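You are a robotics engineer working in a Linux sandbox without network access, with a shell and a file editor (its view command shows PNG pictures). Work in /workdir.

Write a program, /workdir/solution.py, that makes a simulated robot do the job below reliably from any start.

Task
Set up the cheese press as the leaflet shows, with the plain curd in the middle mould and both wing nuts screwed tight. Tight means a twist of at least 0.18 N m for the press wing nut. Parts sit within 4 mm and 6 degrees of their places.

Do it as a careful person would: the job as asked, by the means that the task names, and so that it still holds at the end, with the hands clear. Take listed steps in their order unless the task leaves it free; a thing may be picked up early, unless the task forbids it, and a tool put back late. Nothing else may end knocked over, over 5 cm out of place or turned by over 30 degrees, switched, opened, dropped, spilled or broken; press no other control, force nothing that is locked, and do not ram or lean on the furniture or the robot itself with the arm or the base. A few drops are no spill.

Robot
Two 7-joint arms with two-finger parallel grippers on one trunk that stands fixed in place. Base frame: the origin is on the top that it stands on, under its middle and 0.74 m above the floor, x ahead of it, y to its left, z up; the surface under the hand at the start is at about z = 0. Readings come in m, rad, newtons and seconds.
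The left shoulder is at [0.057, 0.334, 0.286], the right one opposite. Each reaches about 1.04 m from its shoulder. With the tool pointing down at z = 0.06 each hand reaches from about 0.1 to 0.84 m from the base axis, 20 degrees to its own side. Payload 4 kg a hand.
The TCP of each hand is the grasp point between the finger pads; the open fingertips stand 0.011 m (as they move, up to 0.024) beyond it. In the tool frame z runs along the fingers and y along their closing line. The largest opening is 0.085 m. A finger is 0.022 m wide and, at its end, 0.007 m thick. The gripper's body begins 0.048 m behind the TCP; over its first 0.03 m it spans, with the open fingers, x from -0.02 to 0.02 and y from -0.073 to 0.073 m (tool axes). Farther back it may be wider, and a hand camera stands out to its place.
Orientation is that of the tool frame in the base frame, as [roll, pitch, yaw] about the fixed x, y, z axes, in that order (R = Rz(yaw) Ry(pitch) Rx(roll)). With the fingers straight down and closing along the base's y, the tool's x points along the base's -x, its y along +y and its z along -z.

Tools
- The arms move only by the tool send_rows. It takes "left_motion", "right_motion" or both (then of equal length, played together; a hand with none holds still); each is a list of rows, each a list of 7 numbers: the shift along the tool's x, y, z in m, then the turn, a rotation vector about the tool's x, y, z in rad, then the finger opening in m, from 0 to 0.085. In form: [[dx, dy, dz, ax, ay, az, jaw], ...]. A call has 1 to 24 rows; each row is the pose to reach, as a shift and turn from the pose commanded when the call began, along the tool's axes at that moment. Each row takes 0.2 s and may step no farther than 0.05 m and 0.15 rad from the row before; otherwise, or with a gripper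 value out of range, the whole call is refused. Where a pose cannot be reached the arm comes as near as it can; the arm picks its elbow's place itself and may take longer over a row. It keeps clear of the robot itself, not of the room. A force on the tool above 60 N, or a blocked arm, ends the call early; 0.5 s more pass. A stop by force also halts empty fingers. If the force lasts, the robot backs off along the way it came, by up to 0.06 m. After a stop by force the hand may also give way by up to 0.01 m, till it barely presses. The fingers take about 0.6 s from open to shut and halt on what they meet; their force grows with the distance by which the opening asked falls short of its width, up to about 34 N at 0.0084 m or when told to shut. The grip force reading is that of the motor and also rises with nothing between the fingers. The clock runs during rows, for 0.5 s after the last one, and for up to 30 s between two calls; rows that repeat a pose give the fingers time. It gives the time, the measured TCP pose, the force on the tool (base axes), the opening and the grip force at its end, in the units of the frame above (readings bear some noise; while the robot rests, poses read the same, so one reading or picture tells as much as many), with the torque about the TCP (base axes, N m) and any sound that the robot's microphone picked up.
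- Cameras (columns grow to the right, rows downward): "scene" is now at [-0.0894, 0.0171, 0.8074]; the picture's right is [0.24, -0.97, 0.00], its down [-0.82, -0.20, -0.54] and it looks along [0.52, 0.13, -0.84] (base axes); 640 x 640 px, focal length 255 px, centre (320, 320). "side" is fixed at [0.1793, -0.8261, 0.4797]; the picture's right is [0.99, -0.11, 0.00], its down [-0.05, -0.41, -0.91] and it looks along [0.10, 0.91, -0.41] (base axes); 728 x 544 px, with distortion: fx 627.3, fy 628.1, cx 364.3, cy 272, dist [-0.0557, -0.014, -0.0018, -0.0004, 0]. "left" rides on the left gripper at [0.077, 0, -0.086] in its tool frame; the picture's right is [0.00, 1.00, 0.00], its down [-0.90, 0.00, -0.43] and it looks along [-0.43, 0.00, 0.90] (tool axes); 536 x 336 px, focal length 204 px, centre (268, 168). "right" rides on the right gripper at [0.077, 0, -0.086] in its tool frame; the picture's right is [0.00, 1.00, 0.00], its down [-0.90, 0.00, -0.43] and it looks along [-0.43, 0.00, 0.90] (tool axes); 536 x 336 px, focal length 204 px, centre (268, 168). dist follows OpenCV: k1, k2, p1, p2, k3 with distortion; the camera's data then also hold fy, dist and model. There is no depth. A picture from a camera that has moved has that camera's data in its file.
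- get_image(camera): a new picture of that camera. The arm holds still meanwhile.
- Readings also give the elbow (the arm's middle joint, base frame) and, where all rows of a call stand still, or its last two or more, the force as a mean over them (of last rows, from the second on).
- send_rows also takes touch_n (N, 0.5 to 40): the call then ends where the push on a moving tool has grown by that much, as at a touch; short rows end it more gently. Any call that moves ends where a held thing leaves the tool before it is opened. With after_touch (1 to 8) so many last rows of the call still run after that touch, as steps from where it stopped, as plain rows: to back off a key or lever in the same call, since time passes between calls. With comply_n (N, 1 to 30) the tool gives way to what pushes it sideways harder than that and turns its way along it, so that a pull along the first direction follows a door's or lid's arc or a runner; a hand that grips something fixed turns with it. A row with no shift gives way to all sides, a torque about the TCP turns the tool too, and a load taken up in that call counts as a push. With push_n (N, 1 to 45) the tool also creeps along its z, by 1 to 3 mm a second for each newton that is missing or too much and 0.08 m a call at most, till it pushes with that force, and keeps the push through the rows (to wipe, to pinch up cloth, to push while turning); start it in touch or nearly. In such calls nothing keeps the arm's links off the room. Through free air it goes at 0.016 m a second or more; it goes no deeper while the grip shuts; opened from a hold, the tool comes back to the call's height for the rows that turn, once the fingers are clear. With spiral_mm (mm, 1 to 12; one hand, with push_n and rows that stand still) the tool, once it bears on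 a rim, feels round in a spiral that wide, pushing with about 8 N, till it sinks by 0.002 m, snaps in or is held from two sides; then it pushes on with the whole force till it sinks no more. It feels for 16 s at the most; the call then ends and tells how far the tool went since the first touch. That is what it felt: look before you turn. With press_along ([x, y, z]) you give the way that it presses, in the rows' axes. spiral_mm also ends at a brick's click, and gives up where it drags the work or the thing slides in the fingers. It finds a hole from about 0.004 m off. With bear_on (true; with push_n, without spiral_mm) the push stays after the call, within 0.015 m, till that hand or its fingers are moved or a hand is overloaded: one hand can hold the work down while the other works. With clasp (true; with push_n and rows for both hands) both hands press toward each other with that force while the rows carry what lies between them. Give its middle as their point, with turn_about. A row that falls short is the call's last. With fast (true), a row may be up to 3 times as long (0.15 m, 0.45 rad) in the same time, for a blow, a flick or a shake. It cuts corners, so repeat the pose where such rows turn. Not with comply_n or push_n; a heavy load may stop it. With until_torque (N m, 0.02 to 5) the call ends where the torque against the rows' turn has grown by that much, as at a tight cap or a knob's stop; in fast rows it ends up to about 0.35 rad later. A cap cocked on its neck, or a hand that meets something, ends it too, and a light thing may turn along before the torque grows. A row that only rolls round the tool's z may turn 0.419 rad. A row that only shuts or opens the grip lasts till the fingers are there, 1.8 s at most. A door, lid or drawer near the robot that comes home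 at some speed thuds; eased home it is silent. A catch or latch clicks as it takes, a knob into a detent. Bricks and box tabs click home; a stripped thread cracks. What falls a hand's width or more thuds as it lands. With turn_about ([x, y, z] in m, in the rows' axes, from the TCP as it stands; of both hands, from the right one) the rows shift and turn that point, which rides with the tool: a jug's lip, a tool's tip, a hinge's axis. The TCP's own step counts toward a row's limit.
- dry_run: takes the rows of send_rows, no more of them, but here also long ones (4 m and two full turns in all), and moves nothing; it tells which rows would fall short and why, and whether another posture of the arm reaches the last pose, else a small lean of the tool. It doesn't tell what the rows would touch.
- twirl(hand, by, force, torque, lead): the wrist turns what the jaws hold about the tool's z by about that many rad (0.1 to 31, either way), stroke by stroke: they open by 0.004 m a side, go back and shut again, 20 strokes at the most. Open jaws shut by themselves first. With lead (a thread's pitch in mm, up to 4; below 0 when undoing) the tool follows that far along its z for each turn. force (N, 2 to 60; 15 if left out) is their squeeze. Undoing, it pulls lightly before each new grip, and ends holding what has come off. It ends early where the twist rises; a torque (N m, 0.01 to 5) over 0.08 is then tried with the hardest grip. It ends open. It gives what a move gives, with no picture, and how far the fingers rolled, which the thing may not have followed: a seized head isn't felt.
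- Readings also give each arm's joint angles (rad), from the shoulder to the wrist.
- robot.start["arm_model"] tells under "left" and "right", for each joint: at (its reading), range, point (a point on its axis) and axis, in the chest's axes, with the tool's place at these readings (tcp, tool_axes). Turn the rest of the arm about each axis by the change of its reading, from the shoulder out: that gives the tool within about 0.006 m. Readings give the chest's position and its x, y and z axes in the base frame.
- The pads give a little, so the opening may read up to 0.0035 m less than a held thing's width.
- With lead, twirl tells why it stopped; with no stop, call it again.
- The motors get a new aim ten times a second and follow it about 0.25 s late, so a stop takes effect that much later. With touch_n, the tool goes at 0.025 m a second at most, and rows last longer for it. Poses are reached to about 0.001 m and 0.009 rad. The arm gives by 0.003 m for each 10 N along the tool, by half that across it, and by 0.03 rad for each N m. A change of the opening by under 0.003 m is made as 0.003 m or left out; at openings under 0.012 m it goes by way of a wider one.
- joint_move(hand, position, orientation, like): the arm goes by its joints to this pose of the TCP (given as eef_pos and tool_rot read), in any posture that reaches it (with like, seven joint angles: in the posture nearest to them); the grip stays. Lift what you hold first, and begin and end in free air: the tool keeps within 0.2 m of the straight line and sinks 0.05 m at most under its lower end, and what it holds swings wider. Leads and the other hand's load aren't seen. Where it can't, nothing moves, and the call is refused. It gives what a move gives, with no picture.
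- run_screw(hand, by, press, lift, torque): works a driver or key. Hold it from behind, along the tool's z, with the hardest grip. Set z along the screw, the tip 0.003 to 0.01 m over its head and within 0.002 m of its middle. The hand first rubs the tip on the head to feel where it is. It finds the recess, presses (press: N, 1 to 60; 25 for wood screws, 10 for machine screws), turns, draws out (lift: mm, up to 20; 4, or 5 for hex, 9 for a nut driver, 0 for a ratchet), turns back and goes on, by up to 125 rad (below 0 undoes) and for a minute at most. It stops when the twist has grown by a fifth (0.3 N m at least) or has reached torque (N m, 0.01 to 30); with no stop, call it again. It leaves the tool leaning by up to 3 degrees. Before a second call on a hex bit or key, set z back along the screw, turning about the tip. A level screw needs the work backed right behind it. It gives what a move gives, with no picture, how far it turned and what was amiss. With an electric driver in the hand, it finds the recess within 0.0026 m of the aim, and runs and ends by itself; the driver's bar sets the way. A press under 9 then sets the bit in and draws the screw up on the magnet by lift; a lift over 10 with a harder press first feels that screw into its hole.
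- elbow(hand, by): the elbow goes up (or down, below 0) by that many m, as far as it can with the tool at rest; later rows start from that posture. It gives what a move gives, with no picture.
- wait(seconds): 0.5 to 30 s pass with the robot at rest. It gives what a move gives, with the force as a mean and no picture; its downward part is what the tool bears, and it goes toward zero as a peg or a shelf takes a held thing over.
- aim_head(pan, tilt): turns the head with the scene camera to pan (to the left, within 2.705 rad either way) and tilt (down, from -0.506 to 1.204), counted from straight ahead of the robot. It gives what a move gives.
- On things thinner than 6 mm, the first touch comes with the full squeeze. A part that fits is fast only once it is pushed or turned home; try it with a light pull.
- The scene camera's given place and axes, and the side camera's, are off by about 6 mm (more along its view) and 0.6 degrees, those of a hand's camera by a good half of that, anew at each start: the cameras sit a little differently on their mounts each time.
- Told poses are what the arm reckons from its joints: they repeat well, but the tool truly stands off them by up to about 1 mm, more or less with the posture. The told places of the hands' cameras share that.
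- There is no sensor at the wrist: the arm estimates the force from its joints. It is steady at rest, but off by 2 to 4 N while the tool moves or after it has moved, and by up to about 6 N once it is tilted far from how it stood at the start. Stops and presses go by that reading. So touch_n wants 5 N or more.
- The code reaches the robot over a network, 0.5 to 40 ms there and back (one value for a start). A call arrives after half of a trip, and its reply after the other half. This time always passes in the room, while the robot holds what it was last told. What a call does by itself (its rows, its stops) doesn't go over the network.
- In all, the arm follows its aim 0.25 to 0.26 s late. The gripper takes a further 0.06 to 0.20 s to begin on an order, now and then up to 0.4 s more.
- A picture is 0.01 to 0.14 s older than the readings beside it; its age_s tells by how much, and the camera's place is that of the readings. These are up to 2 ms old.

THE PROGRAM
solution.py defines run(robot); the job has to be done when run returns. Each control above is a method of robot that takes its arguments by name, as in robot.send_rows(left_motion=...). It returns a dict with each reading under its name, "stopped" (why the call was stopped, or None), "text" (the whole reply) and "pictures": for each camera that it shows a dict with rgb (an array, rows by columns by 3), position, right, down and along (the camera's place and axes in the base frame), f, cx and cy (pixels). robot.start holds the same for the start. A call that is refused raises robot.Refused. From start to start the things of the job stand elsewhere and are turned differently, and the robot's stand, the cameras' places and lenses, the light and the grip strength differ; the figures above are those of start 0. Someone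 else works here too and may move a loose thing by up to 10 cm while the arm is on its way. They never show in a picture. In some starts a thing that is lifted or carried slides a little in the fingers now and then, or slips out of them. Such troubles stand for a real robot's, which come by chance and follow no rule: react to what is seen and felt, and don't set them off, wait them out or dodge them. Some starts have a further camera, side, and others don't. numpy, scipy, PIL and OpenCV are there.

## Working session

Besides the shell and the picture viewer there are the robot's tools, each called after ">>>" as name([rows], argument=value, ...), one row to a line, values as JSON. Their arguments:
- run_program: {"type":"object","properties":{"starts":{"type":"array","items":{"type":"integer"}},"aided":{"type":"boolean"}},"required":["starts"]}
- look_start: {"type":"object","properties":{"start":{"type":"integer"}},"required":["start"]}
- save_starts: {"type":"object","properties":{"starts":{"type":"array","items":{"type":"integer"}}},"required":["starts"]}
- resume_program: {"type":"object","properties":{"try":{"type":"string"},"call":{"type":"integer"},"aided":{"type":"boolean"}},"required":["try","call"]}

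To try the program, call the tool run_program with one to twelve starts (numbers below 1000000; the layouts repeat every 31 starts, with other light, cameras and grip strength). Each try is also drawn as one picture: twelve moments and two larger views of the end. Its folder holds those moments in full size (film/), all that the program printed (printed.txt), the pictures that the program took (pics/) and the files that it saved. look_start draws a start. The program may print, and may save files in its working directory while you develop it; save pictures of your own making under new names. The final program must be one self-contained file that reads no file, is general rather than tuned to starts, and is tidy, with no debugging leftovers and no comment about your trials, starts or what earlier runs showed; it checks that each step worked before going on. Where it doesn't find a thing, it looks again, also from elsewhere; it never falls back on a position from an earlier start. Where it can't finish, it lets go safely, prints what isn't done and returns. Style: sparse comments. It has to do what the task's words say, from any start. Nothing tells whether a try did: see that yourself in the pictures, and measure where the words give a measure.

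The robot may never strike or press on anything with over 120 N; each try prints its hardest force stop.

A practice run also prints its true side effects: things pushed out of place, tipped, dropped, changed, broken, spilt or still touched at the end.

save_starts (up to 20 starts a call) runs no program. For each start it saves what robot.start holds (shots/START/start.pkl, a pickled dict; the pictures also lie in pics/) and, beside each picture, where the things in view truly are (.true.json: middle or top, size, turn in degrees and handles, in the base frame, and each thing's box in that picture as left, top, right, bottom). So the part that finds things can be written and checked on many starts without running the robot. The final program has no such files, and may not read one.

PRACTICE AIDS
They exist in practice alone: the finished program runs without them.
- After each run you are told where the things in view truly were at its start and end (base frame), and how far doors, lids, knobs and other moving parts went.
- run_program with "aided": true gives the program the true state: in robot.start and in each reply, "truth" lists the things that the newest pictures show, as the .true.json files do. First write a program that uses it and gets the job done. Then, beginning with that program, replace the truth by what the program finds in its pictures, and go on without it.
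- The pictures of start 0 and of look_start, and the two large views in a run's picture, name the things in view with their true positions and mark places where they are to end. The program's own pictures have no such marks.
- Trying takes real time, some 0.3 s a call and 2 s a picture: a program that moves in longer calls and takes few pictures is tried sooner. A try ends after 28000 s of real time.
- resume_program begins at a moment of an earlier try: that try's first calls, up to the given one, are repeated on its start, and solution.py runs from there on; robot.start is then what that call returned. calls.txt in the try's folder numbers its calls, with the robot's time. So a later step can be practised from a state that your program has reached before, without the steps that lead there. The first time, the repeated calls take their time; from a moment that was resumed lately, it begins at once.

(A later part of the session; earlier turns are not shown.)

```bash
cd /workdir && wc -l dev/p*.py && cat dev/p6_job.py
```

```text
   39 dev/p15_grip.py
  196 dev/p1_geom.py
  175 dev/p2_vision.py
   92 dev/p3_parts.py
  238 dev/p4_find.py
  203 dev/p5_arm.py
  838 dev/p6_job.py
 1781 total


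# ---------------------------------------------------------------- the job

CRUISE, STEEP = 0.235, 37 * DEG
LOOKOUTS = [(0.46, 0.36, 15), (0.46, 0.11, 15), (0.26, 0.08, 30), (0.28, 0.30, 30)]
MORE_LOOKOUTS = [(0.17, 0.12, 35), (0.36, 0.2, 20), (0.5, 0.25, 10), (0.4, 0.5, 20), (0.24, 0.52, 30), (0.38, -0.03, 20)]
SPINS = np.arange(24) * 15 * DEG
NUT_SEAT, PITCH, TIGHT, PUSH = 151.5, 1.5 * MM, 0.3, 0.025

# The leaflet's steps: the part, the number of the earlier part that carries it (0 is the foot), and in that one's frame
# the place along it, the height of the seat and the height at which the two begin to engage (mm).
STEPS = ([(PAN, 0, 0, FOOT_TOP, ROD_TOP), (PLATE, 1, 0, 4, 11)]
         + [(MOULD, 2, x, 12, 16) for x in (BOSS_X, 0, -BOSS_X)]
         + [(CHILLI, 3, 0, 4, 43), (PLAIN, 4, 0, 4, 43), (HERB, 5, 0, 4, 43)]
         + [(FOLLOWER, mould, 0, 30, 43) for mould in (3, 4, 5)]
         + [(kind, 0, x, z, ROD_TOP) for kind, z in ((WOOD_BAR, 101.5), (SPRING, 115.5), (RED_BAR, 139.5), (WASHER, 147.5), (NUT, NUT_SEAT))
            for x in ((0,) if kind.long else (ROD_X, -ROD_X))])


def grasp(kind, hold, spin):
    """The tool's pose in the frame of the part."""
    lean, height, aside = hold
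    R = down(spin, lean * DEG)
    tips = Z * (height + 11 * abs(np.sin(lean * DEG))) * MM - turn(spin * Z) @ X * aside * MM
    return Pose(tips - tip(HOLDS[kind][0] * MM) * R[:, 2], R)


def opening(width):
    return min(OPEN, width + (0.006 if width < 0.018 else 0.014))


def spins(kind):
    return SPINS if kind.round else (0, np.pi)


def upright_tool(place, tips, yaw, jaw):
    return Pose(np.r_[place[:2], tips + tip(jaw)], down(yaw))


def aloft(tool, height=CRUISE):
    """The pose over the tool; a great lean is cut to one that the wrist allows on any heading."""
    lean = np.pi - tool.tilt
    if lean > STEEP:
        tool = tool.turned(turn_of(turn_onto(tool.R[:, 2], -Z)) * (1 - 20 * DEG / lean))
    return tool + Z * max(0, height - tool.p[2])


def right_way_up(thing):
    if thing.kind.two_way and thing.pose.R[2, 2] < 0:
        thing.pose = thing.pose * Pose(Z * thing.kind.height, turn(np.pi * X))
    return thing


class Seat:
    """Where a part belongs: on a base thing, at x and z (mm) in its frame; it begins to engage at the height mouth."""

    def __init__(self, kind, base, x, z, mouth):
        self.kind, self.base, self.offset, self.depth = kind, base, np.array([x, 0, z]) * MM, (mouth - z) * MM
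        self.on_rod = base.kind is FOOT

    def pose(self, base=None):
        base = base or self.base.pose
        return Pose(base(self.offset), turn(base.yaw * Z))


class Job:
    def __init__(self, robot):
        self.arms = [Arm(robot, 'left'), Arm(robot, 'right')]
        self.loose, self.fitted, self.failed, self.turners = [], [], [], []
        self.room = self.foot = None

    # ------------------------------------------------------------ getting about

    def clearance(self, points, but=()):
        return min(0.03, self.room.distance(points), *(t.distance(points) for t in self.loose + self.fitted if t not in but))

    def screens(self, thing):
        return [(t.shape, t.pose) for t in self.loose + self.fitted
                if t is not thing and t.distance(thing.pose(thing.shape.corners)) < 0.029]

    def single_out(self, thing, view):
        return view.apart_from(t for t in self.loose + self.fitted if t is not thing and t.kind not in SMALL_STEEL)

    def outline(self, arm, tool, jaw=None):
        points = gripper_points(round(max(arm.width, jaw or 0), 2))
        if arm.held:
            points = np.vstack([points] + [arm.grip(part[0]) for part in arm.held.shape.fixed])
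        return tool(points)

    def make_way(self, arm):
        for other in self.arms:
            if other.wound_up and not other.held or other is not arm and np.linalg.norm(other.tool.p - other.home.p) > 0.05:
                self.park(other)

    def travel(self, arm, target, jaw=None):
        self.make_way(arm)
        self.cross(arm, target, jaw)

    def park(self, arm):
        if arm.wound_up:
            with contextlib.suppress(Trouble):
                arm.rise(max(0.01, 0.3 - arm.tool.p[2]))
            if arm.tool.p[2] > 0.24:
                arm.unwind(arm.home)
        self.cross(arm, arm.home, OPEN)
        if arm.wound_up:
            arm.unwind(arm.home)

    def cross(self, arm, target, jaw):
        if np.linalg.norm(arm.aim.R - target.R) > 0.3:
            for tool in (arm.aim, target):
                if np.pi - tool.tilt > STEEP:
                    self.hop(arm, aloft(tool, 0.12), jaw)
        self.hop(arm, target, jaw)

    def hop(self, arm, target, jaw):
        """Up, across and down, no higher than the things on the way call for."""
        start, points = arm.aim, self.outline(arm, Pose(), jaw)
        shares = np.linspace(0, 1, 8 + int(np.linalg.norm(target.p - start.p) / 0.015))
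        for floor in np.arange(0.062, 0.21, 0.012) if self.room else [0.2]:
            a, b = (p + Z * max(0, floor - p(points)[:, 2].min()) for p in (start, target))
            laps = arm.laps(a, b, arm.joints[6]) if len(shares) > 14 or np.linalg.norm(a.R - b.R) > 0.5 else 0
            gaps = [self.clearance(p(points), [arm.held]) for p in between(a, b, shares, laps)] if self.room else [0]
            if min(gaps) > max(0.005, min(0.014, gaps[0] - 0.002, gaps[-1] - 0.002)):
                break
        if a.p[2] > start.p[2] + 0.002:
            arm.rise(a.p[2] - start.p[2])
        arm.go(b, jaw, laps=laps)
        if b.p[2] > target.p[2] + 0.002:
            arm.go(target)

    # ------------------------------------------------------------ looking round

    def look_from(self, arm, lookouts):
        views = []
        for x, y, lean in lookouts:
            R = down(0, lean * DEG)
            self.travel(arm, Pose(np.array([x, y * arm.side, 0.345]) - R @ CAMERA.p, R), OPEN)
            views.append(arm.look())
        return views

    def look_closely(self, arm, tool, top, end_above=True):
        """Pictures from above the tool pose and from beside that place."""
        above = tool + Z * (max(0.068, top + 0.03) - tool(pad(OPEN, 1).corners)[:, 2].min())
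        ahead, left = unit(-tool.R[:, 0] * (1, 1, 0)), unit(tool.R[:, 1] * (1, 1, 0))
        aside = max((above + 0.02 * Z + a * ahead + b * left for a in (0.045, 0, -0.03) for b in (0.045, -0.045)),
                    key=lambda p: min(self.clearance(p(gripper_points(OPEN))), 0.012) + min(arm.ease(p), 0.2) / 10)
        views = []
        for pose in (aside, above) if end_above else (above, aside):
            with contextlib.suppress(Short) if pose is aside else contextlib.nullcontext():
                self.travel(arm, pose, OPEN)
            views.append(arm.look())
        return views

    def begin(self):
        for arm in self.arms:
            x, y, z = arm.tool.p
            arm.go(Pose((min(x, 0.4), y, max(z, 0.34)), arm.tool.R), OPEN)
        for arm in self.arms:
            arm.unwind(arm.home)
        views = []
        for arm in self.arms:
            own = []
            for lookouts in (LOOKOUTS, MORE_LOOKOUTS):
                own += self.look_from(arm, lookouts)
                arm.white = board_white(own)
                for view in own:
                    view.set_white(arm.white)
                found = detect([FOOT], own, [], Room(own))
                if found:
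                    break
            else:
                raise Trouble('the foot of the press is not in sight')
            foot = found[0].pose
            for back, yaw in ((0.05, 90), (0.09, 180)):
                self.travel(arm, Pose((foot.p[0] - back, foot.p[1], CRUISE), down(arm.side * yaw * DEG)), OPEN)
                own.append(arm.look())
            arm.mount = calibrate(own, foot)
            note(arm.name, 'mount', (arm.mount.p - CAMERA.p) / MM, turn_of(arm.mount.R @ CAMERA.R.T) / DEG, 'white', arm.white)  #D
            for view in own:
                view.set_mount(arm.mount)
            views += own
        self.room = Room(views)
        self.foot = locate([FOOT], foot.p, foot.yaw, views, self.room, 15)
        level = Pose(np.r_[self.foot.pose.p[:2], BOARD_TOP], turn(self.foot.pose.yaw % np.pi * Z))
        self.foot.pose = fit(FOOT.shape, level, views, (1, 1, 0.01), (0.001, 0.001, 1))
        self.fitted = [self.foot]
        self.take_stock(views)
        checkpoint(self)  #D

    def take_stock(self, views):
        kinds = [t.kind for t in self.loose + self.fitted]
        wanted = [kind for kind in KINDS for _ in range(kind.count - kinds.count(kind))]
        if set(wanted) & set(SMALL_STEEL):
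            wanted += SMALL_STEEL
        self.loose += [right_way_up(t) for t in detect(wanted, views, self.loose + self.fitted, self.room)]
        note('stock', [(t.kind.name[:7], *(t.middle / MM).round().astype(int).tolist(), round(t.pose.tilt / DEG), round(float(t.score), 2)) for t in self.loose])  #D
        snap('survey', views, [(t.shape, t.pose) for t in self.loose])  #D

    def candidates(self, kind):
        """From afar a spring and a wing nut may be taken for each other."""
        return [t for t in self.loose if t.kind is kind or t.kind in lookalikes(kind) and not t.inspected]

    def choose(self, seat):
        """The part to take next; while there is none, it looks the table over afresh and from more places."""
        kind, views = seat.kind, []
        for lookouts in (LOOKOUTS, MORE_LOOKOUTS):
            if any(t.kind is kind for t in self.loose) or views and self.candidates(kind):
                break
            views += [v for arm in self.arms for v in self.look_from(arm, lookouts)]
            self.loose = [t for t in self.loose if (t.inspected or t.kind not in SMALL_STEEL)
                          and judge(t.kind, t.pose, nearest(views, t.middle), self.screens(t)) > 0.25]
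            self.take_stock(views)
        if not self.candidates(kind):
            raise Trouble(f'no {kind.name} is in sight')
        return min(self.candidates(kind), key=lambda t: 2 * (t.kind is not kind) + (t.pose.tilt > FALLEN) + (t.score < 0.36)
                   + np.linalg.norm(t.middle - seat.pose().p))

    def inspect(self, arm, thing, tool):
        """Measures the part anew from above the tool pose that will take it."""
        bottom, top = np.sort(thing.pose(thing.shape.corners)[:, 2])[[0, -1]]
        views, screens = [self.single_out(thing, v) for v in self.look_closely(arm, tool, top)], self.screens(thing)
        floor = 0 if thing.kind.long else self.room.level(thing.middle + 0.025 * Cylinder.ring(8)).min()
        heights = HEIGHTS + bottom - 0.008 if bottom > 0.024 else HEIGHTS[HEIGHTS > floor - MM]
        for reach in (10, 20):
            seen = right_way_up(locate(lookalikes(thing.kind), thing.middle, thing.pose.yaw, views, self.room, reach, screens, heights))
            if seen.score > 0.38:
                break
        note('  seen', seen.kind.name, '%.2f' % seen.score, 'moved', (seen.middle - thing.middle) / MM, 'z %.1f tilt %.1f' % (seen.pose.p[2] / MM, seen.pose.tilt / DEG))  #D
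        self.bring_to_rest(seen, views, screens)
        snap('see ' + seen.kind.name, views, [(seen.shape, seen.pose)])  #D
        seen.pose = min((seen.pose * Pose(R=turn(s * Z)) for s in spins(seen.kind)), key=lambda p: np.linalg.norm(p.R - thing.pose.R))
        seen.inspected, seen.misses, seen.drags = True, thing.misses, thing.drags
        self.loose[self.loose.index(thing)] = seen
        self.check_there(seen, views[-1])
        return seen

    def bring_to_rest(self, thing, views, screens):
        """Refines the pose of a part that is level or has fallen, knowing what it rests on."""
        pose, level = thing.pose, thing.pose.tilt < 2 * DEG
        if level or pose.tilt > FALLEN:
            pose = Pose(pose.p, turn_onto(pose.R[:, 2], Z) @ pose.R) if level else pose
            gap = pose(thing.shape.corners)[:, 2].min() - np.median(self.room.level(pose(thing.shape.core)))
            rests = -(6.5 if thing.kind.long else 4) * MM < gap < (2.5 if level else 4) * MM
            thing.pose = fit(thing.shape, pose + Z * -gap * rests, views, (1, 1, 0.15 if rests else 1),
                             (0.01, 0.01, 2) if level else 1.5, screens=screens)

    def check_there(self, thing, view):
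        score = judge(thing.kind, thing.pose, [view], self.screens(thing))
        note('  there %.2f support %.2f' % (score, support(thing.shape, thing.pose, [view], self.screens(thing))))  #D
        if score < 0.3: snap('there ' + thing.kind.name, [view], [(thing.shape, thing.pose)])  #D
        if score < (max(0.15, 0.4 * thing.score) if thing.kind in (WASHER, *SMALL_STEEL) else max(0.22, 0.5 * thing.score)):
            self.loose.remove(thing)
            raise Trouble(f'the {thing.kind.name} is no longer there')

    # ------------------------------------------------------------ planning

    def strain(self, arm, tool, jaw, but=()):
        """What it costs to have the tool there: little where the arm is at ease and the hand is clear of things."""
        ease = min(arm.ease(tool), arm.ease(tool + Z * 0.07))
        if ease < 0:
            return np.inf
        points = tool(gripper_points(round(jaw, 3)))
        if points[:, 2].min() < -0.5 * MM:
            return np.inf
        room = min(self.clearance(points + Z * z, but) for z in (0, 0.015, 0.035))
        room = min(room, self.room.distance(tool(gripper_points(round(max(0, jaw - 0.007), 3)))))
        memory = sum(12 * np.exp(-np.sum((tool.R - p.R) ** 2) * 4 - np.sum((tool.p - p.p) ** 2) / 0.002) for a, p in self.failed if a is arm)
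        return (12 * max(0, 0.35 - ease) + 6 * np.clip(0.3 - arm.ease(aloft(tool)), 0, 1) + max(0, 3 - room / (4 * MM)) ** 2
                + 30 * (room < 0) + 2 * np.linalg.norm(tool.p - arm.shoulder) + memory)

    def release_height(self, tool, jaw):
        """How far above its seat a part must be let go for the fingers to stay clear."""
        points = tool(gripper_points(round(jaw, 3)))
        return next((z for z in np.arange(0, 0.04, 0.5 * MM) if all(t.distance(points + Z * z) > 1.3 * MM for t in self.fitted[1:])), 0.04)

    def seatings(self, arm, seat, held_at):
        """Cost, turn and last joint's angle for each way round that a part held like this can be seated."""
        kind, found = seat.kind, []
        for spin in SPINS if kind is NUT else spins(kind):
            tool = seat.pose() * Pose(R=turn(spin * Z)) * held_at
            if not kind.long and seat.on_rod:
                tool = tool + Z * (seat.depth + 0.02)
            elif not seat.on_rod:
                tool = tool + Z * max(0.006, seat.depth + 0.01 - HOLDS[kind][1][0][1] * MM)
            cost, roll = self.strain(arm, tool, HOLDS[kind][0] * MM + 0.008, [arm.held]), arm.posture(tool)[6]
< truncated lines 297-571 >
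..., (3, 2, 1.5, 1.25))
        found = nudge(pose, np.r_[x[:3], 0, 0, x[3]], seat.offset)
        note('  seat', x[:3] / MM, '%.2f' % (x[3] / DEG), 'support', np.array([support(shape, found, [v], others + [(arm.held.shape, v.tool * arm.grip)]) for v in views]))  #D
        for v in views: snap('seat ' + seat.kind.name, [v], [(arm.held.shape, v.tool * arm.grip), (shape, found)])  #D
        return seat.pose(found)

    def line_up(self, arm, seat, spun):
        """Looks at the seat and the held part from beside and over it; returns the part's goal."""
        kind = seat.kind
        hover = seat.pose() * spun * arm.grip.inv + Z * (seat.depth + 0.012)
        away = unit(-hover.R[:, 0] * (1, 1, 0)) * (0.055 if kind.long else 0.048)
        asides = [hover + turn(a * DEG * Z) @ away + Z * 0.006 for a in ((80, -80) if kind.long else (30, -30, 70, -70, 100, -100))]
        asides = [p for p in asides if arm.ease(p) > 0 and self.clearance(self.outline(arm, p), [arm.held]) > 0.006]
        views = []
        for pose in asides[:2] + [hover]:
            self.travel(arm, pose)
            views.append(arm.look())
        if not arm.grips():
            raise Slip(f'the {kind.name} is not in the fingers')
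        self.measure_grip(arm, views)
        return self.sight(arm, seat, views) * spun

    def enter(self, arm, seat, tool, lowest, attempt):
        """Lowers the held part into the seat's mouth; returns whether it went in."""
        marks = arm.grip(np.array([[s * ROD_X * MM * seat.kind.long, 0, 0] for s in (1, -1)]))
        arm.settle(tool + Z * (seat.depth + 0.003), marks, 0.35 * MM)
        if seat.kind is NUT:
            return self.start_thread(arm, tool + Z * seat.depth)
        inside = tool + Z * max(lowest, seat.depth - 0.008)
        for _ in range(2):
            touched = arm.feel(inside, 0.006, 6)
            note('  enter', touched, (arm.tool.p - tool.p) / MM, 'depth %.1f release %.1f' % (seat.depth / MM, lowest / MM), arm.force)  #D
            if not touched or arm.tool.p[2] - inside.p[2] < 2.5 * MM:
                return True
            if arm.tool.p[2] - tool.p[2] < seat.depth + MM:
                break
        snap('enter ' + seat.kind.name, [arm.look()], [(seat.kind.shape, arm.tool * arm.grip)])  #D
        if attempt and seat.kind not in CURDS:
            arm.send([arm.aim] * 3, push_n=8, spiral_mm=2.5, press_along=(arm.aim.R.T @ -Z).tolist())
            note('  spiral', (arm.tool.p - tool.p) / MM)  #D
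        return arm.tool.p[2] - inside.p[2] < 2.5 * MM

    def lower(self, arm, seat, tool, lowest):
        """Slides the part down to the height lowest over its seat; returns whether it got there."""
        tool = tool + (arm.aim.p - tool.p) * (1, 1, 0) * (np.linalg.norm((arm.aim.p - tool.p)[:2]) > 1.2 * MM)
        step, near = THREAD_END * MM - seat.offset[2], max(lowest, 0.004)
        if seat.on_rod and step > 0 and not arm.feel(tool + Z * (step + 0.003), 0.025, 10):
            arm.wriggle(arm.aim, 0.007, MM)
        for k in range(4):
            if arm.tool.p[2] - tool.p[2] > near + 0.002:
                arm.feel(tool + Z * near, 0.025, 10)
            height = arm.tool.p[2] - tool.p[2]
            if height > near + 0.002 and seat.kind not in CURDS:
                note('  caught', height / MM, arm.force)  #D
                arm.wriggle(tool + Z * (height + MM), 0.006, (1 + 0.3 * k) * MM)
        if lowest + 0.0015 < arm.tool.p[2] - tool.p[2] < near + 0.003:
            arm.feel(tool + Z * (lowest or -0.003), 0.008, 6)
        note('  down', (arm.tool.p - tool.p) / MM, arm.force)  #D
        return arm.tool.p[2] - tool.p[2] < near + 0.003

    def put(self, arm, seat, spin):
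        thing = arm.held
        for attempt in range(4):
            goal = self.line_up(arm, seat, Pose(R=turn(spin * Z)))
            tool = goal * arm.grip.inv
            lowest = self.release_height(tool, arm.width + 0.008)
            if self.enter(arm, seat, tool, lowest, attempt) and (seat.kind is NUT or self.lower(arm, seat, tool, lowest)):
                thing.pose = Pose((arm.tool * arm.grip).p, turn((arm.tool * arm.grip).yaw * Z)) if seat.kind is NUT else goal
                self.let_go(arm)
                return thing
            if seat.on_rod:
                self.draw_out(arm)
            else:
                arm.go(arm.aim + Z * 0.012, step=0.005)
        raise Trouble(f'the {seat.kind.name} does not go in')

    def press_down(self, arm, seat, place):
        """Pushes a spring or a washer that hangs on its rod down with the fingertips."""
        tool = min((upright_tool(place, seat.pose().p[2] + seat.kind.height, yaw, 0.012) for yaw in SPINS), key=lambda p: -arm.ease(p))
        self.travel(arm, tool + Z * (seat.depth + 0.012), 0.012)
        arm.settle(tool + Z * (seat.depth + 0.008), np.zeros((1, 3)), 0.5 * MM)
        if arm.feel(tool, 0.01, 8) and arm.tool.p[2] > tool.p[2] + 0.003:
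            arm.wriggle(arm.aim, 0.003, 1.2 * MM)
            arm.feel(tool, 0.01, 8)
        note('  pressed', (arm.tool.p - tool.p) / MM)  #D
        arm.rise(seat.depth + 0.01)

    def check_seated(self, arm, seat, thing, presses=2):
        """Looks whether the part sits at its pose, and counts it as fitted if so."""
        goal, kind, tool = thing.pose, thing.kind, arm.aim
        arm.rise(0.02)
        views = self.look_closely(arm, tool, max(goal.p[2] + kind.height, seat.pose().p[2] + seat.depth), False)
        screens = [(t.shape, t.pose) for t in self.fitted]
        shifts = np.vstack([lattice(2, 1) + Z * z for z in np.arange(0, MM if kind in CURDS else seat.depth + 0.004, 2 * MM)])
        merits = scores(thing.shape, goal, views, shifts, 0, screens, most=200) * np.where(shifts[:, 2] > 0, 1, 1.1)
        pose = fit(thing.shape, goal + shifts[merits.argmax()], views, 1, (1, 1, 0.7), (2, 1.5, 1.25), screens)
        thing.score, off = judge(kind, pose, views, screens), pose.p - goal.p
        note('  placed', off / MM, 'yaw %.2f tilt %.1f' % (wrap(pose.yaw - goal.yaw) / DEG, pose.tilt / DEG), 'judge %.2f' % thing.score)  #D
        snap('placed ' + kind.name, views, [(thing.shape, pose)])  #D
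        if thing.score > 0.3 and (kind in CURDS or np.abs(off).max() < 3.5 * MM and pose.tilt < 5 * DEG):
            yaw = self.foot.pose.yaw + wrap(pose.yaw - self.foot.pose.yaw, np.pi) * kind.long
            thing.pose = Pose(np.r_[(goal if kind in CURDS else pose).p[:2], seat.pose().p[2]], turn(yaw * Z))
            return
        if kind in (SPRING, WASHER) and presses:
            self.press_down(arm, seat, goal.p)
            return self.check_seated(arm, seat, thing, presses - 1)
        thing.pose = pose
        if thing.score < 0.3:
            self.loose.remove(thing)
        raise Trouble(f'the {kind.name} does not sit right')

    def recover(self):
        """Puts back what a hand still holds, and lifts the hands off the work."""
        for arm in self.arms:
            if arm.held and not arm.grips():
                self.loose.remove(arm.held)
                arm.held = None
            if arm.held:
                if self.over_press(arm):
                    self.draw_out(arm)
                self.failed.append((arm, arm.taken_at))
                self.set_down(arm, arm.taken_at)
            elif arm.tool(pad(arm.jaw, 1).corners)[:, 2].min() < 0.2:
                if arm.grips():
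                    self.let_go(arm)
                arm.rise(0.04)

    def try_seat(self, seat):
        """One try at filling the seat; returns the part that now sits there, if any."""
        thing = self.choose(seat)
        if thing.kind is not seat.kind:
            thing.kind, thing.shape, thing.pose = seat.kind, seat.kind.shape, Pose(thing.middle - seat.kind.shape.middle)
        cost, arm, tools, spin = self.plan(thing, seat) if thing.pose.tilt < FALLEN else (np.inf,) * 4
        if cost > 28 or thing.misses % (2 if thing.kind is NUT else 3) == (1 if thing.kind is NUT else 2):
            return self.shift(thing)
        self.pick(arm, thing, thing.pose.inv * tools[0])
        try:
            thing = self.put(arm, seat, spin)
        except Slip:
            thing, part = arm.held, arm.tool * arm.grip
            if np.linalg.norm((part.p - seat.pose().p)[:2]) > 0.015:
                raise
            thing.pose, arm.held = Pose(seat.pose().p + Z * 0.007, turn(part.yaw * Z)) if seat.kind is NUT else seat.pose(), None
            arm.set_jaw(HOLDS[seat.kind][0] * MM + 0.011)
        if seat.kind is not NUT:
            self.check_seated(arm, seat, thing)
        elif self.find_nut(arm, thing, arm.aim) > 0.2:
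            self.turners.append(arm)
        else:
            self.loose.remove(thing)
            raise Trouble('the wing nut is not on its rod')
        return thing

    def insist(self, step, what):
        for _ in range(24):
            try:
                result = step()
                if result:
                    return result
            except Trouble as trouble:
                note('  TROUBLE', trouble, [(a.width, a.squeeze) for a in self.arms])  #D
                for _ in range(3):
                    with contextlib.suppress(Trouble):
                        self.recover()
                        break
                if any(arm.held for arm in self.arms):
                    break
        raise Trouble(what)

    # ------------------------------------------------------------ the wing nuts

    def start_thread(self, arm, tool):
        """Turns the held nut on the rod's end; returns whether a light pull shows that the thread has it."""
        touched = arm.feel(tool + Z * -0.005, 0.005, 5)
        note('  on rod', touched, (arm.tool.p - tool.p) / MM)  #D
        arm.roll(np.clip(2.2 - arm.side * arm.joints[6], 0.2, 3.05), 0.14, (arm.aim * arm.grip).p, push_n=5)
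        note('  turned', (arm.tool.p - tool.p) / MM, arm.force, arm.joints[6], arm.width)  #D
        start = arm.tool
        touched = arm.feel(start + Z * 0.008, 0.005, 7)
        if touched and arm.force[2] > -4:
            arm.feel(arm.aim + Z * 0.005, 0.005, 6)
        note('  pulled', touched, (arm.tool.p - start.p) / MM, arm.force)  #D
        return arm.tool.p[2] < start.p[2] + 0.0018

    def find_nut(self, arm, nut, tool):
        """Measures a nut on its rod from above the tool pose; returns how well it was seen."""
        if arm.tool.p[2] < 0.21:
            arm.rise(0.025)
        views, screens = self.look_closely(arm, tool, nut.pose.p[2] + NUT.height), self.screens(nut)
        poses = [Pose(nut.pose.p, turn((nut.pose.yaw + a * DEG) * Z)) for a in range(-84, 90, 6)]
        shifts = np.vstack([lattice(2, 1) + Z * z * MM for z in (-3, -1.5, 0, 1.5, 3)])
        pose = fit(NUT.shape, search(NUT.shape, poses, views, shifts, 1, screens)[0][1], views, 1, (0.1, 0.1, 4), screens=screens)
        note('  nut', (pose.p - nut.pose.p) / MM, 'z %.1f' % ((pose.p[2] - self.foot.pose.p[2]) / MM), 'yaw %.0f' % (wrap(pose.yaw - nut.pose.yaw) / DEG), 'judge %.2f' % judge(NUT, pose, views, screens))  #D
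        snap('nut', views, [(NUT.shape, pose)])  #D
        nut.pose = Pose((pose.p + nut.pose.p) / 2, turn(pose.yaw * Z))
        return judge(NUT, pose, views, screens)

    def screw(self, nut, arm, until=None):
        """Turns a nut by its hub, half a turn at a stroke, down to the height until or else till it is tight."""
        tips = self.foot.pose.p[2] + (NUT_SEAT + 2.5) * MM

        def tool_at(yaw):
            return upright_tool(nut.pose.p, tips, yaw, 0.015)

        def room_to_turn(yaw):
            return np.pi / 2 - arm.side * arm.posture(tool_at(yaw))[6]
        yaw = min((nut.pose.yaw, nut.pose.yaw + np.pi), key=lambda a: abs(room_to_turn(a) - 2.7))
        self.find_nut(arm, nut, tool_at(yaw))
        yaw += wrap(nut.pose.yaw - yaw, np.pi)
        arm.go(tool_at(yaw) + Z * 0.03, 0.05)
        if arm.blocked(tool_at(yaw)):
            raise Trouble('the fingers met something beside a wing nut')
        free, turned, twist = arm.twist(), 0.0, 0.0
        while twist < TIGHT and turned < 22 * np.pi and not (until and nut.pose.p[2] < until):
            if room_to_turn(yaw) < 1:
                arm.roll(-np.pi, 0.4)
                yaw += np.pi
            arm.go(tool_at(yaw))
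            arm.grasp(0.004)
            if arm.squeeze < 5:
                raise Trouble('a wing nut is not between the fingers')
            left = np.clip(room_to_turn(yaw), 1, 4.2)
            while left > 0.05 and twist < TIGHT:
                before, slow = arm.tool, twist > 0.12
                stopped = arm.roll(min(left, 0.05) if slow else left, 0.14, until_torque=TIGHT)
                angle = -wrap(arm.tool.yaw - before.yaw + left / 2) + left / 2
                yaw, left, turned = yaw - angle, left - max(angle, 0.02), turned + angle
                nut.pose = Pose(nut.pose.p - Z * PITCH * angle / (2 * np.pi), turn(yaw * Z))
                twist = arm.twist() - free if stopped or slow or arm.torque[2] - free > 0.15 else 0.0
                note('    stroke', stopped, '%.2f total %.1f twist %.2f w %.1f' % (angle, turned / np.pi, twist, arm.width / MM), (arm.tool.p - tool_at(yaw).p) / MM, arm.force, 'q7 %.2f' % arm.joints[6])  #D
            arm.set_jaw(0.05)
        arm.twist()  #D
        arm.rise(0.045)
        if twist < TIGHT and not until:
            raise Trouble('a wing nut does not get tight')
        return turned + 1e-3

    def tighten(self):
        """Runs the first nut down to its washer, so that the bars stay level, then tightens the two by turns."""
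        pairs = list(zip(self.fitted[-2:], self.turners))
        washer = self.foot.pose.p[2] + (NUT_SEAT + 1.2) * MM
        self.insist(lambda: self.screw(*pairs[0], until=washer), 'the wing nuts are not screwed down')
        for k in range(1, 7):
            if self.insist(lambda: self.screw(*pairs[k % 2]), 'the wing nuts are not tight') < 0.9 and k > 2:
                break

    def assemble(self):
        for kind, base, *place in STEPS[len(self.fitted) - 1:]:
            seat = Seat(kind, self.fitted[base], *place)
            note('==', kind.name, seat.offset / MM)  #D
            thing = self.insist(lambda: self.try_seat(seat), f'the {kind.name} and the parts after it are not in place')
            self.loose.remove(thing)
            self.fitted.append(thing)
            checkpoint(self)  #D
        note('== tighten')  #D
        self.tighten()

    def withdraw(self):
        for arm in self.arms:
            try:
                if arm.held:
                    self.let_go(arm)
                if np.linalg.norm(arm.tool.p - arm.home.p) > 0.05:
                    self.cross(arm, arm.home, None)
            except Trouble as trouble:
                print(f'The {arm.name} hand is not withdrawn:', trouble)


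def run(robot):
    job = Job(robot)
    try:
        if not restore(job):  #D
         job.begin()
        job.assemble()
    except Trouble as trouble:
        print('Not finished:', trouble)
    job.withdraw()
```

```bash
cd /workdir && sed -n 294,575p dev/p6_job.py
```

```text
        stops = [pose for tool in tools for pose in (aloft(tool), tool, aloft(tool))]
        return arm.reaches([aloft(arm.aim)] + stops[:-1])

    def best(self, options):
        """The cheapest of the options (cost, arm, tool poses, ...); one that the arm would fall short of costs more."""
        options = sorted(options, key=lambda o: o[0])
        for cost, arm, tools, *rest in options[:14]:
            if cost < options[0][0] + 30 and cost < 60 and self.feasible(arm, *tools):
                return cost, arm, tools, *rest
        return options[0][0] + 30, *options[0][1:]

    def plan(self, thing, seat):
        """Cost, arm, tool poses for taking and for seating, and turn at the seat."""
        kind, found = thing.kind, []
        for arm, (rank, hold) in itertools.product(self.arms, enumerate(HOLDS[kind][1])):
            ends = self.seatings(arm, seat, grasp(kind, hold, 0))
            for spin in spins(kind):
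                tool = thing.pose * grasp(kind, hold, spin)
                if kind is WASHER and hold[1] < 0 and abs(tool.R[:, 1] @ self.foot.pose.R[:, 0]) < 0.985:
                    continue  # the fingers would land on the rails that it lies on
                cost, roll = self.strain(arm, tool, opening(HOLDS[kind][0] * MM), [thing]), arm.posture(tool)[6]
                end_cost, end_spin = min((c + 0.2 * abs(r - roll), s) for c, s, r in ends)
                over_seat = aloft(seat.pose() * Pose(R=turn(end_spin * Z)) * grasp(kind, hold, 0))
                found.append((cost + end_cost + 0.7 * rank + 0.1 * abs(abs(roll) - 1.5), arm, (tool, over_seat), end_spin - spin))
        cost, arm, tools, spin = self.best(found)  #D
        note('  plan', arm.name, 'cost %.1f' % cost, 'lean %.0f' % (180 - tools[0].tilt / DEG), tools[0].p, arm.posture(tools[0])[[1, 3, 5, 6]])  #D
        return cost, arm, tools, spin  #D
        return self.best(found)

    def shift_grasps(self, thing):
        """Cost, arm, tool pose and width of each way to take a part only to move it, with the turn that rights it."""
        kind, pose = thing.kind, thing.pose
        fallen, floor = pose.tilt > FALLEN, self.room.level(thing.middle) + 0.6 * MM
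        axis = unit(np.cross(pose.R[:, 2], Z)) if FALLEN < pose.tilt < 170 * DEG else pose.R[:, 1]
        width, z, places = (np.array(v) * MM for v in (WING_TIPS if kind is NUT and fallen else SHIFT_HOLDS[kind]))
        leans = np.array([0, -15, 15, -35, 35, 55][:1 + 2 * fallen if kind is NUT else 6]) * DEG
        safe = np.arctan2(kind.shape.size[1], kind.height) - 18 * DEG
        for arm, spin, lean, x in itertools.product(self.arms, (0, np.pi) if fallen else spins(kind), leans, places):
            R, point = down(np.arctan2(axis[1], axis[0]) - np.pi / 2 + spin, lean), pose(np.array([x, 0, z]))
            if kind is NUT and fallen:
                point[2] += 1.5 * MM - abs(pose.R[2, 0]) * width / 2
            # A part that lies low is taken near the lower corner of the leaning fingertips.
            sine, cosine, depth = abs(np.sin(lean)), np.cos(lean), point[2] - floor
            corner = np.clip(0.011 - (depth - 4 * MM * cosine) / sine, 0, 0.006) if lean else 0
            beyond = min(4 * MM, (depth - (0.011 - corner) * sine) / cosine)
            tool = Pose(point + (beyond - tip(width)) * R[:, 2] + np.sign(R[2, 0]) * corner * R[:, 0], R)
            cost = self.strain(arm, tool, opening(width), [thing]) + abs(lean) + 50 * abs(x) * kind.long + 6 * max(0, 2 - beyond / MM)
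            turns = lean + np.array([40, 25]) * DEG if spin else np.array([68, 55, 40]) * DEG - lean
            for angle in set(turns.clip(0, pose.tilt)) if fallen else (0,):
                left = fallen * (pose.tilt - angle)
                yield cost + 3 * left + np.clip(40 * (left - safe), 0, 12), arm, tool, width, axis * angle

    def plan_shift(self, thing):
        """Cost, arm, tool poses for taking and for setting down, and width, to stand a part up or get it to a free place."""
        kind, pose, found = thing.kind, thing.pose, [(np.inf, None, (None, None), 0)]
        spots = [p for p in self.room.spots if self.clearance(p + Z * 0.01 + Cylinder.ring(8) * 0.02, [thing]) > 0.029]
        spots = sorted((p for p in spots if np.linalg.norm(p - thing.middle) > 0.03), key=lambda p: np.linalg.norm(p - thing.middle))
        yaws = np.arange(0, 2, 1 if kind.long else 0.25) * np.pi + (self.foot.pose.yaw - pose.yaw) * kind.long
        for cost, arm, tool, width, righting in sorted(self.shift_grasps(thing), key=lambda g: g[0])[:12]:
            part, ends = pose.turned(righting) if pose.tilt > FALLEN else Pose(pose.p, turn(pose.yaw * Z)), []
            for spot, yaw in itertools.product(spots[:12:1 if kind.long else 3], yaws):
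                end = part.turned(yaw * Z)
                end = end + (spot - end(kind.shape.middle)) * (1, 1, 0)
                low = np.vstack([end(kind.shape.corners), (end * pose.inv * tool)(pad(width, 1).corners)])[:, 2].min()
                end = end + Z * (spot[2] - low)
                if cost < 60 and self.clearance(end(np.vstack([kind.shape.corners, kind.shape.core])), [thing]) > 0.008:
                    last = end * pose.inv * tool
                    strain = self.strain(arm, last + Z * MM, opening(width), [thing])
                    ends.append((cost + strain + 2 * np.linalg.norm(last.p - tool.p), arm, (tool, last), width))
            found += sorted(ends, key=lambda e: e[0])[:1]
        cost, arm, (tool, last), width = self.best(found)  #D
        note('  shift', 'cost %.1f' % cost, arm and (arm.name, (pose.inv(tool(tip(width) * Z)) / MM).round(), '%.0f' % (180 - tool.tilt / DEG), last.p, '%.0f' % (180 - last.tilt / DEG)))  #D
        return cost, arm, (tool, last), width  #D
        return self.best(found)

    def gain(self, thing, shift):
        """The room that a part has round its middle after a level shift; negative if it would run into something."""
        points = thing.pose(np.vstack([part[0] for part in thing.shape.fixed])) + Z * 1.5 * MM
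        waist = points[np.linalg.norm(points - thing.middle, axis=1) < 0.06]
        gaps = [self.clearance(points + share * shift, [thing]) for share in np.linspace(0, 1, 6)]
        falls = self.room.level(thing.middle + 1.3 * shift) != self.room.level(thing.middle)
        return self.clearance(waist + shift, [thing]) - 0.1 * np.linalg.norm(shift) - (falls or min(gaps) < min(gaps[0], 0.003) - MM)

    def plan_push(self, thing):
        """Cost, arm, and tool poses before and after a push with the side of the fingertips."""
        found = []
        for way in Cylinder.ring(16):
            behind = thing.middle - way * (((thing.middle - thing.pose(thing.shape.corners)) @ way).max() + 0.016)
            tips, gain = self.room.level(behind + 0.018 * Cylinder.ring(12)).max() + 1.5 * MM, self.gain(thing, way * PUSH)
            for arm, spin in itertools.product(self.arms, (0, np.pi)):
                tool = upright_tool(behind, tips, np.arctan2(way[1], way[0]) + spin, 0.006)
                tools = tool, tool + way * (PUSH + 0.005)
                found.append((max(self.strain(arm, t, 0.006, [thing]) for t in tools) + 600 * (0.03 - gain), arm, tools))
        return self.best(found)

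    # ------------------------------------------------------------ picking up

    def take(self, arm, thing, held_at, width):
        kind, tool, jaw = thing.kind, thing.pose * held_at, opening(width)
        up, corners = thing.pose.R[:, 2] if thing.pose.tilt < FALLEN else Z, thing.pose(thing.shape.corners)
        if not arm.reaches([tool]):
            raise Trouble(f'the {kind.name} is out of reach this way')
        thing.misses += 1
        tips = (tool(pad(jaw, 1).corners) @ up).min()
        near = tool + up * ((corners @ up).max() + 0.007 - tips)
        arm.go(near + Z * max(0, arm.aim.p[2] - near.p[2] - 0.01), jaw)
        blocked = arm.blocked(near)
        self.check_there(thing, arm.look())
        flat = kind is WASHER and corners[:, 2].max() < self.room.level(thing.middle) + 0.0045
        if blocked or arm.blocked(tool + Z * -0.004 * flat, 0.008 if flat else 0.015):
            note('  touched short', (arm.tool.p - tool.p) / MM)  #D
            if (arm.tool.p - tool.p) @ up > 2.5 * MM + max(0, (corners @ up).min() - tips):
                raise Trouble(f'the fingers met something beside the {kind.name}')
            arm.rise(0.8 * MM if flat else 1.2 * MM)
        if kind in CURDS:
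            taken = arm.grasp_softly(width)
        else:
            arm.grasp(width - (5 if kind is MOULD else 9) * MM)
            taken = abs(arm.width - width + MM) < 2.8 * MM and arm.grips()
        note('  grip %.1f' % (arm.width / MM), (arm.tool.p - tool.p) / MM, 'F', arm.squeeze, 'jaw %.1f' % (arm.jaw / MM))  #D
        if not taken:
            arm.grasp(max(jaw, arm.width + 0.005))
            raise Trouble(f'the fingers missed the {kind.name}')
        arm.held, arm.grip = thing, held_at.inv + (arm.tool.inv * thing.pose)(held_at.p) * (1, 0, 1)
        self.failed.pop()
        thing.misses, arm.taken_at = 0, arm.tool
        if self.over_press(arm):
            self.draw_out(arm)
        else:
            try:
                arm.go(arm.aim + up * 0.025, step=0.015)
            except Slip:
                if not arm.grips():  # a light grip can pass for a slip
                    raise

    def approach(self, arm, thing, tool):
        self.failed.append((arm, tool))
        return self.inspect(arm, thing, tool)

    def pick(self, arm, thing, held_at):
        width = HOLDS[thing.kind][0] * MM
        seen = self.approach(arm, thing, thing.pose * held_at)
        before, now = (self.strain(arm, t.pose * held_at, opening(width), [seen]) for t in (thing, seen))
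        if seen.kind is not thing.kind or seen.pose.tilt > FALLEN or now > before + 4:
            self.failed.pop()
            raise Trouble(f'the {thing.kind.name} lies otherwise than it seemed')
        self.take(arm, seen, held_at, width)

    def shift(self, thing, neighbours=True):
        """Stands a fallen part up, or gets one that is hard to take to a free place."""
        for looked in (False, True):
            cost, arm, (tool, last), width = self.plan_shift(thing)
            kind, fallen = thing.kind, thing.pose.tilt > FALLEN
            awkward = cost > 28 + 12 * fallen and (cost > 60 or thing.drags <= thing.misses)
            if awkward and kind.long:
                return self.drag(thing)
            if awkward and fallen and thing.drags < 4:
                if looked:
                    return self.push(thing)
                _, arm, (tool, _) = self.plan_push(thing)
                tool = tool + (thing.middle - tool.p) * (1, 1, 0)
            elif cost > 60:
                break
            elif looked:
                self.failed.append((arm, tool))
                self.travel(arm, tool + Z * 0.06, OPEN)
                self.take(arm, thing, thing.pose.inv * tool, width)
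                return self.set_down(arm, last)
            thing = self.approach(arm, thing, tool)
            self.failed.pop()
            if thing.kind is not kind or (thing.pose.tilt > FALLEN) != fallen:
                return None
        thing.misses += 1
        close = [t for t in self.loose if t is not thing and t.distance(thing.pose(thing.shape.corners)) < 0.025]
        if neighbours and close and thing.score > 0.3:
            return self.shift(close[thing.misses % len(close)], False)
        self.loose.remove(thing)
        raise Trouble(f'the {thing.kind.name} is out of reach')

    def drag(self, thing):
        """Presses the shut fingers on a long part that they can't get round, and slides it to where it has more room."""
        tools = [upright_tool(thing.middle, thing.middle[2] + 0.015, yaw, 0) for yaw in SPINS]
        _, arm, (tool,) = self.best([(self.strain(arm, tool, 0, [thing]), arm, (tool,)) for arm in self.arms for tool in tools])
        thing = self.approach(arm, thing, tool)
        tool = upright_tool(thing.middle, thing.middle[2], tool.yaw + np.pi, 0)
        shift = max((way * length for way in Cylinder.ring(16) for length in (0.025, 0.045, 0.07)), key=lambda s: self.gain(thing, s))
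        thing.drags += 1
        self.travel(arm, tool + Z * 0.045, 0)
        if arm.blocked(tool + Z * -0.008, 0.012):
            start = arm.tool
            with contextlib.suppress(Short):
                arm.send(arm.way(arm.aim, arm.aim + shift, 0.004, 1), push_n=min(16, 5 + 3 * thing.drags))
            thing.pose = thing.pose + (arm.tool.p - start.p) * (1, 1, 0)
            note('  dragged', shift / MM, (arm.tool.p - start.p) / MM, arm.force, 'from z %.1f' % ((start.p[2] - tip(0)) / MM))  #D
        arm.rise(0.04)

    def push(self, thing):
        """Pushes a small part that the fingers can't get round away from what it lies against."""
        cost, arm, (tool, last) = self.plan_push(thing)
        note('  push', arm.name, 'cost %.1f' % cost, tool.p / MM, last.p / MM)  #D
        thing.drags += 1
        self.failed.append((arm, tool))
        if cost < 60:
            self.travel(arm, tool + Z * (thing.kind.height + 0.015), 0.006)
            if not arm.blocked(tool, 0.015):
                arm.blocked(last, 0.015)
                thing.pose = thing.pose + (arm.tool.p - tool.p) * (1, 1, 0) * PUSH / (PUSH + 0.005)
                arm.go(arm.aim + unit(tool.p - last.p) * 0.004)
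            note('  pushed', (arm.tool.p - last.p) / MM)  #D
            arm.rise(0.04)

    def set_down(self, arm, tool):
        thing = arm.held
        self.travel(arm, tool + Z * 0.02)
        arm.feel(tool + Z * -0.002, 0.012, 6)
        thing.pose = arm.tool * arm.grip
        self.let_go(arm)
        if thing.pose.tilt < FALLEN:
            thing.pose.R = turn_onto(thing.pose.R[:, 2], Z) @ thing.pose.R
        arm.go(arm.aim + Z * 0.05, step=0.015)
        note('  set down', thing.middle)  #D

    def let_go(self, arm):
        arm.held = None
        arm.set_jaw(arm.width + 0.011)

    def over_press(self, arm):
        return np.all(np.abs(self.foot.pose.inv((arm.tool * arm.grip)(arm.held.shape.middle))[:2]) < (0.145, 0.03))

    def draw_out(self, arm):
        """Lifts the held part clear of the rods with little force; where it is fast, it is left there."""
        bottom = (arm.tool * arm.grip)(arm.held.shape.corners)[:, 2].min()
        target = arm.aim + Z * max(0.012, self.foot.pose.p[2] + (ROD_TOP + 8) * MM - bottom)
        for _ in range(4):
            arm.feel(target, 0.025, 8)
            if arm.tool.p[2] > target.p[2] - 0.003:
                return
            if arm.held.kind is not NUT:
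                arm.wriggle(arm.aim, -0.004, MM, 8)
        arm.held.pose = arm.tool * arm.grip
        self.let_go(arm)
        raise Trouble('a part is stuck on the press')

    # ------------------------------------------------------------ putting in place

    def measure_grip(self, arm, views):
        """How the part sits in the fingers now."""
        kind, shape, views, pads = arm.held.kind, arm.held.shape, [v.in_hand() for v in views], arm.grip.inv(Z * 0.014)
        kept = fit(shape, arm.grip, views, (0.7, 0.15, 0.5), (0.2, 0.5 if kind.long else 1.5, 0.2), about=pads)
        angles = np.arange(-6, 7) * (1.5 if kind.long else 3) * DEG if kind not in CURDS else [0]
        slid = search(shape, [arm.grip.turned(a * Y, Z * 0.014) for a in angles], views[-1:], lattice(12, 1, (X, Z)))[0][1]
        slid = fit(shape, slid, views[-1:], (1.5, 0.15, 1.5), (0.2, 0.5 if kind in CURDS else 3, 0.2), about=pads)
        a, b = (support(shape, pose, views[-1:]) for pose in (kept, slid))
        note('  in hand %.2f %.2f' % (a, b), *[np.r_[(p(pads) - arm.grip(pads)) / MM, turn_of(p.R @ arm.grip.R.T)[1] / DEG] for p in (kept, slid)], 'w %.1f' % (arm.width / MM))  #D
        arm.grip = slid if b > 1.15 * a + 0.04 else kept

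    def sight(self, arm, seat, views):
        """The seat, as this hand's camera finds it from close by."""
        base = seat.base
        others = [(t.shape, t.pose) for t in self.fitted if t is not base]
        shape, pose = base.shape, base.pose
        if seat.on_rod:
            rods = [part for s in (1, -1) if s * seat.offset[0] >= 0 for part in rod_end(s)]
            shape = Shape(rods + (FOOT.shape.solids[:1] if seat.kind.long else []), gap=1)

        def sights(x):
            moved = nudge(pose, np.r_[x[:3], 0, 0, x[3]], seat.offset)
            return [(v, shape, v.pose.inv * moved, others + [(arm.held.shape, v.tool * arm.grip)], True) for v in views]
        x = solve(sights, (MM, MM, 0.5 * MM, (0.1 if seat.kind.long else 0.001) * DEG), (3, 2, 1.5, 1.25))
        found = nudge(pose, np.r_[x[:3], 0, 0, x[3]], seat.offset)
        note('  seat', x[:3] / MM, '%.2f' % (x[3] / DEG), 'support', np.array([support(shape, found, [v], others + [(arm.held.shape, v.tool * arm.grip)]) for v in views]))  #D
        for v in views: snap('seat ' + seat.kind.name, [v], [(arm.held.shape, v.tool * arm.grip), (shape, found)])  #D
        return seat.pose(found)

    def line_up(self, arm, seat, spun):
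        """Looks at the seat and the held part from beside and over it; returns the part's goal."""
        kind = seat.kind
        hover = seat.pose() * spun * arm.grip.inv + Z * (seat.depth + 0.012)
        away = unit(-hover.R[:, 0] * (1, 1, 0)) * (0.055 if kind.long else 0.048)
        asides = [hover + turn(a * DEG * Z) @ away + Z * 0.006 for a in ((80, -80) if kind.long else (30, -30, 70, -70, 100, -100))]
        asides = [p for p in asides if arm.ease(p) > 0 and self.clearance(self.outline(arm, p), [arm.held]) > 0.006]
        views = []
```

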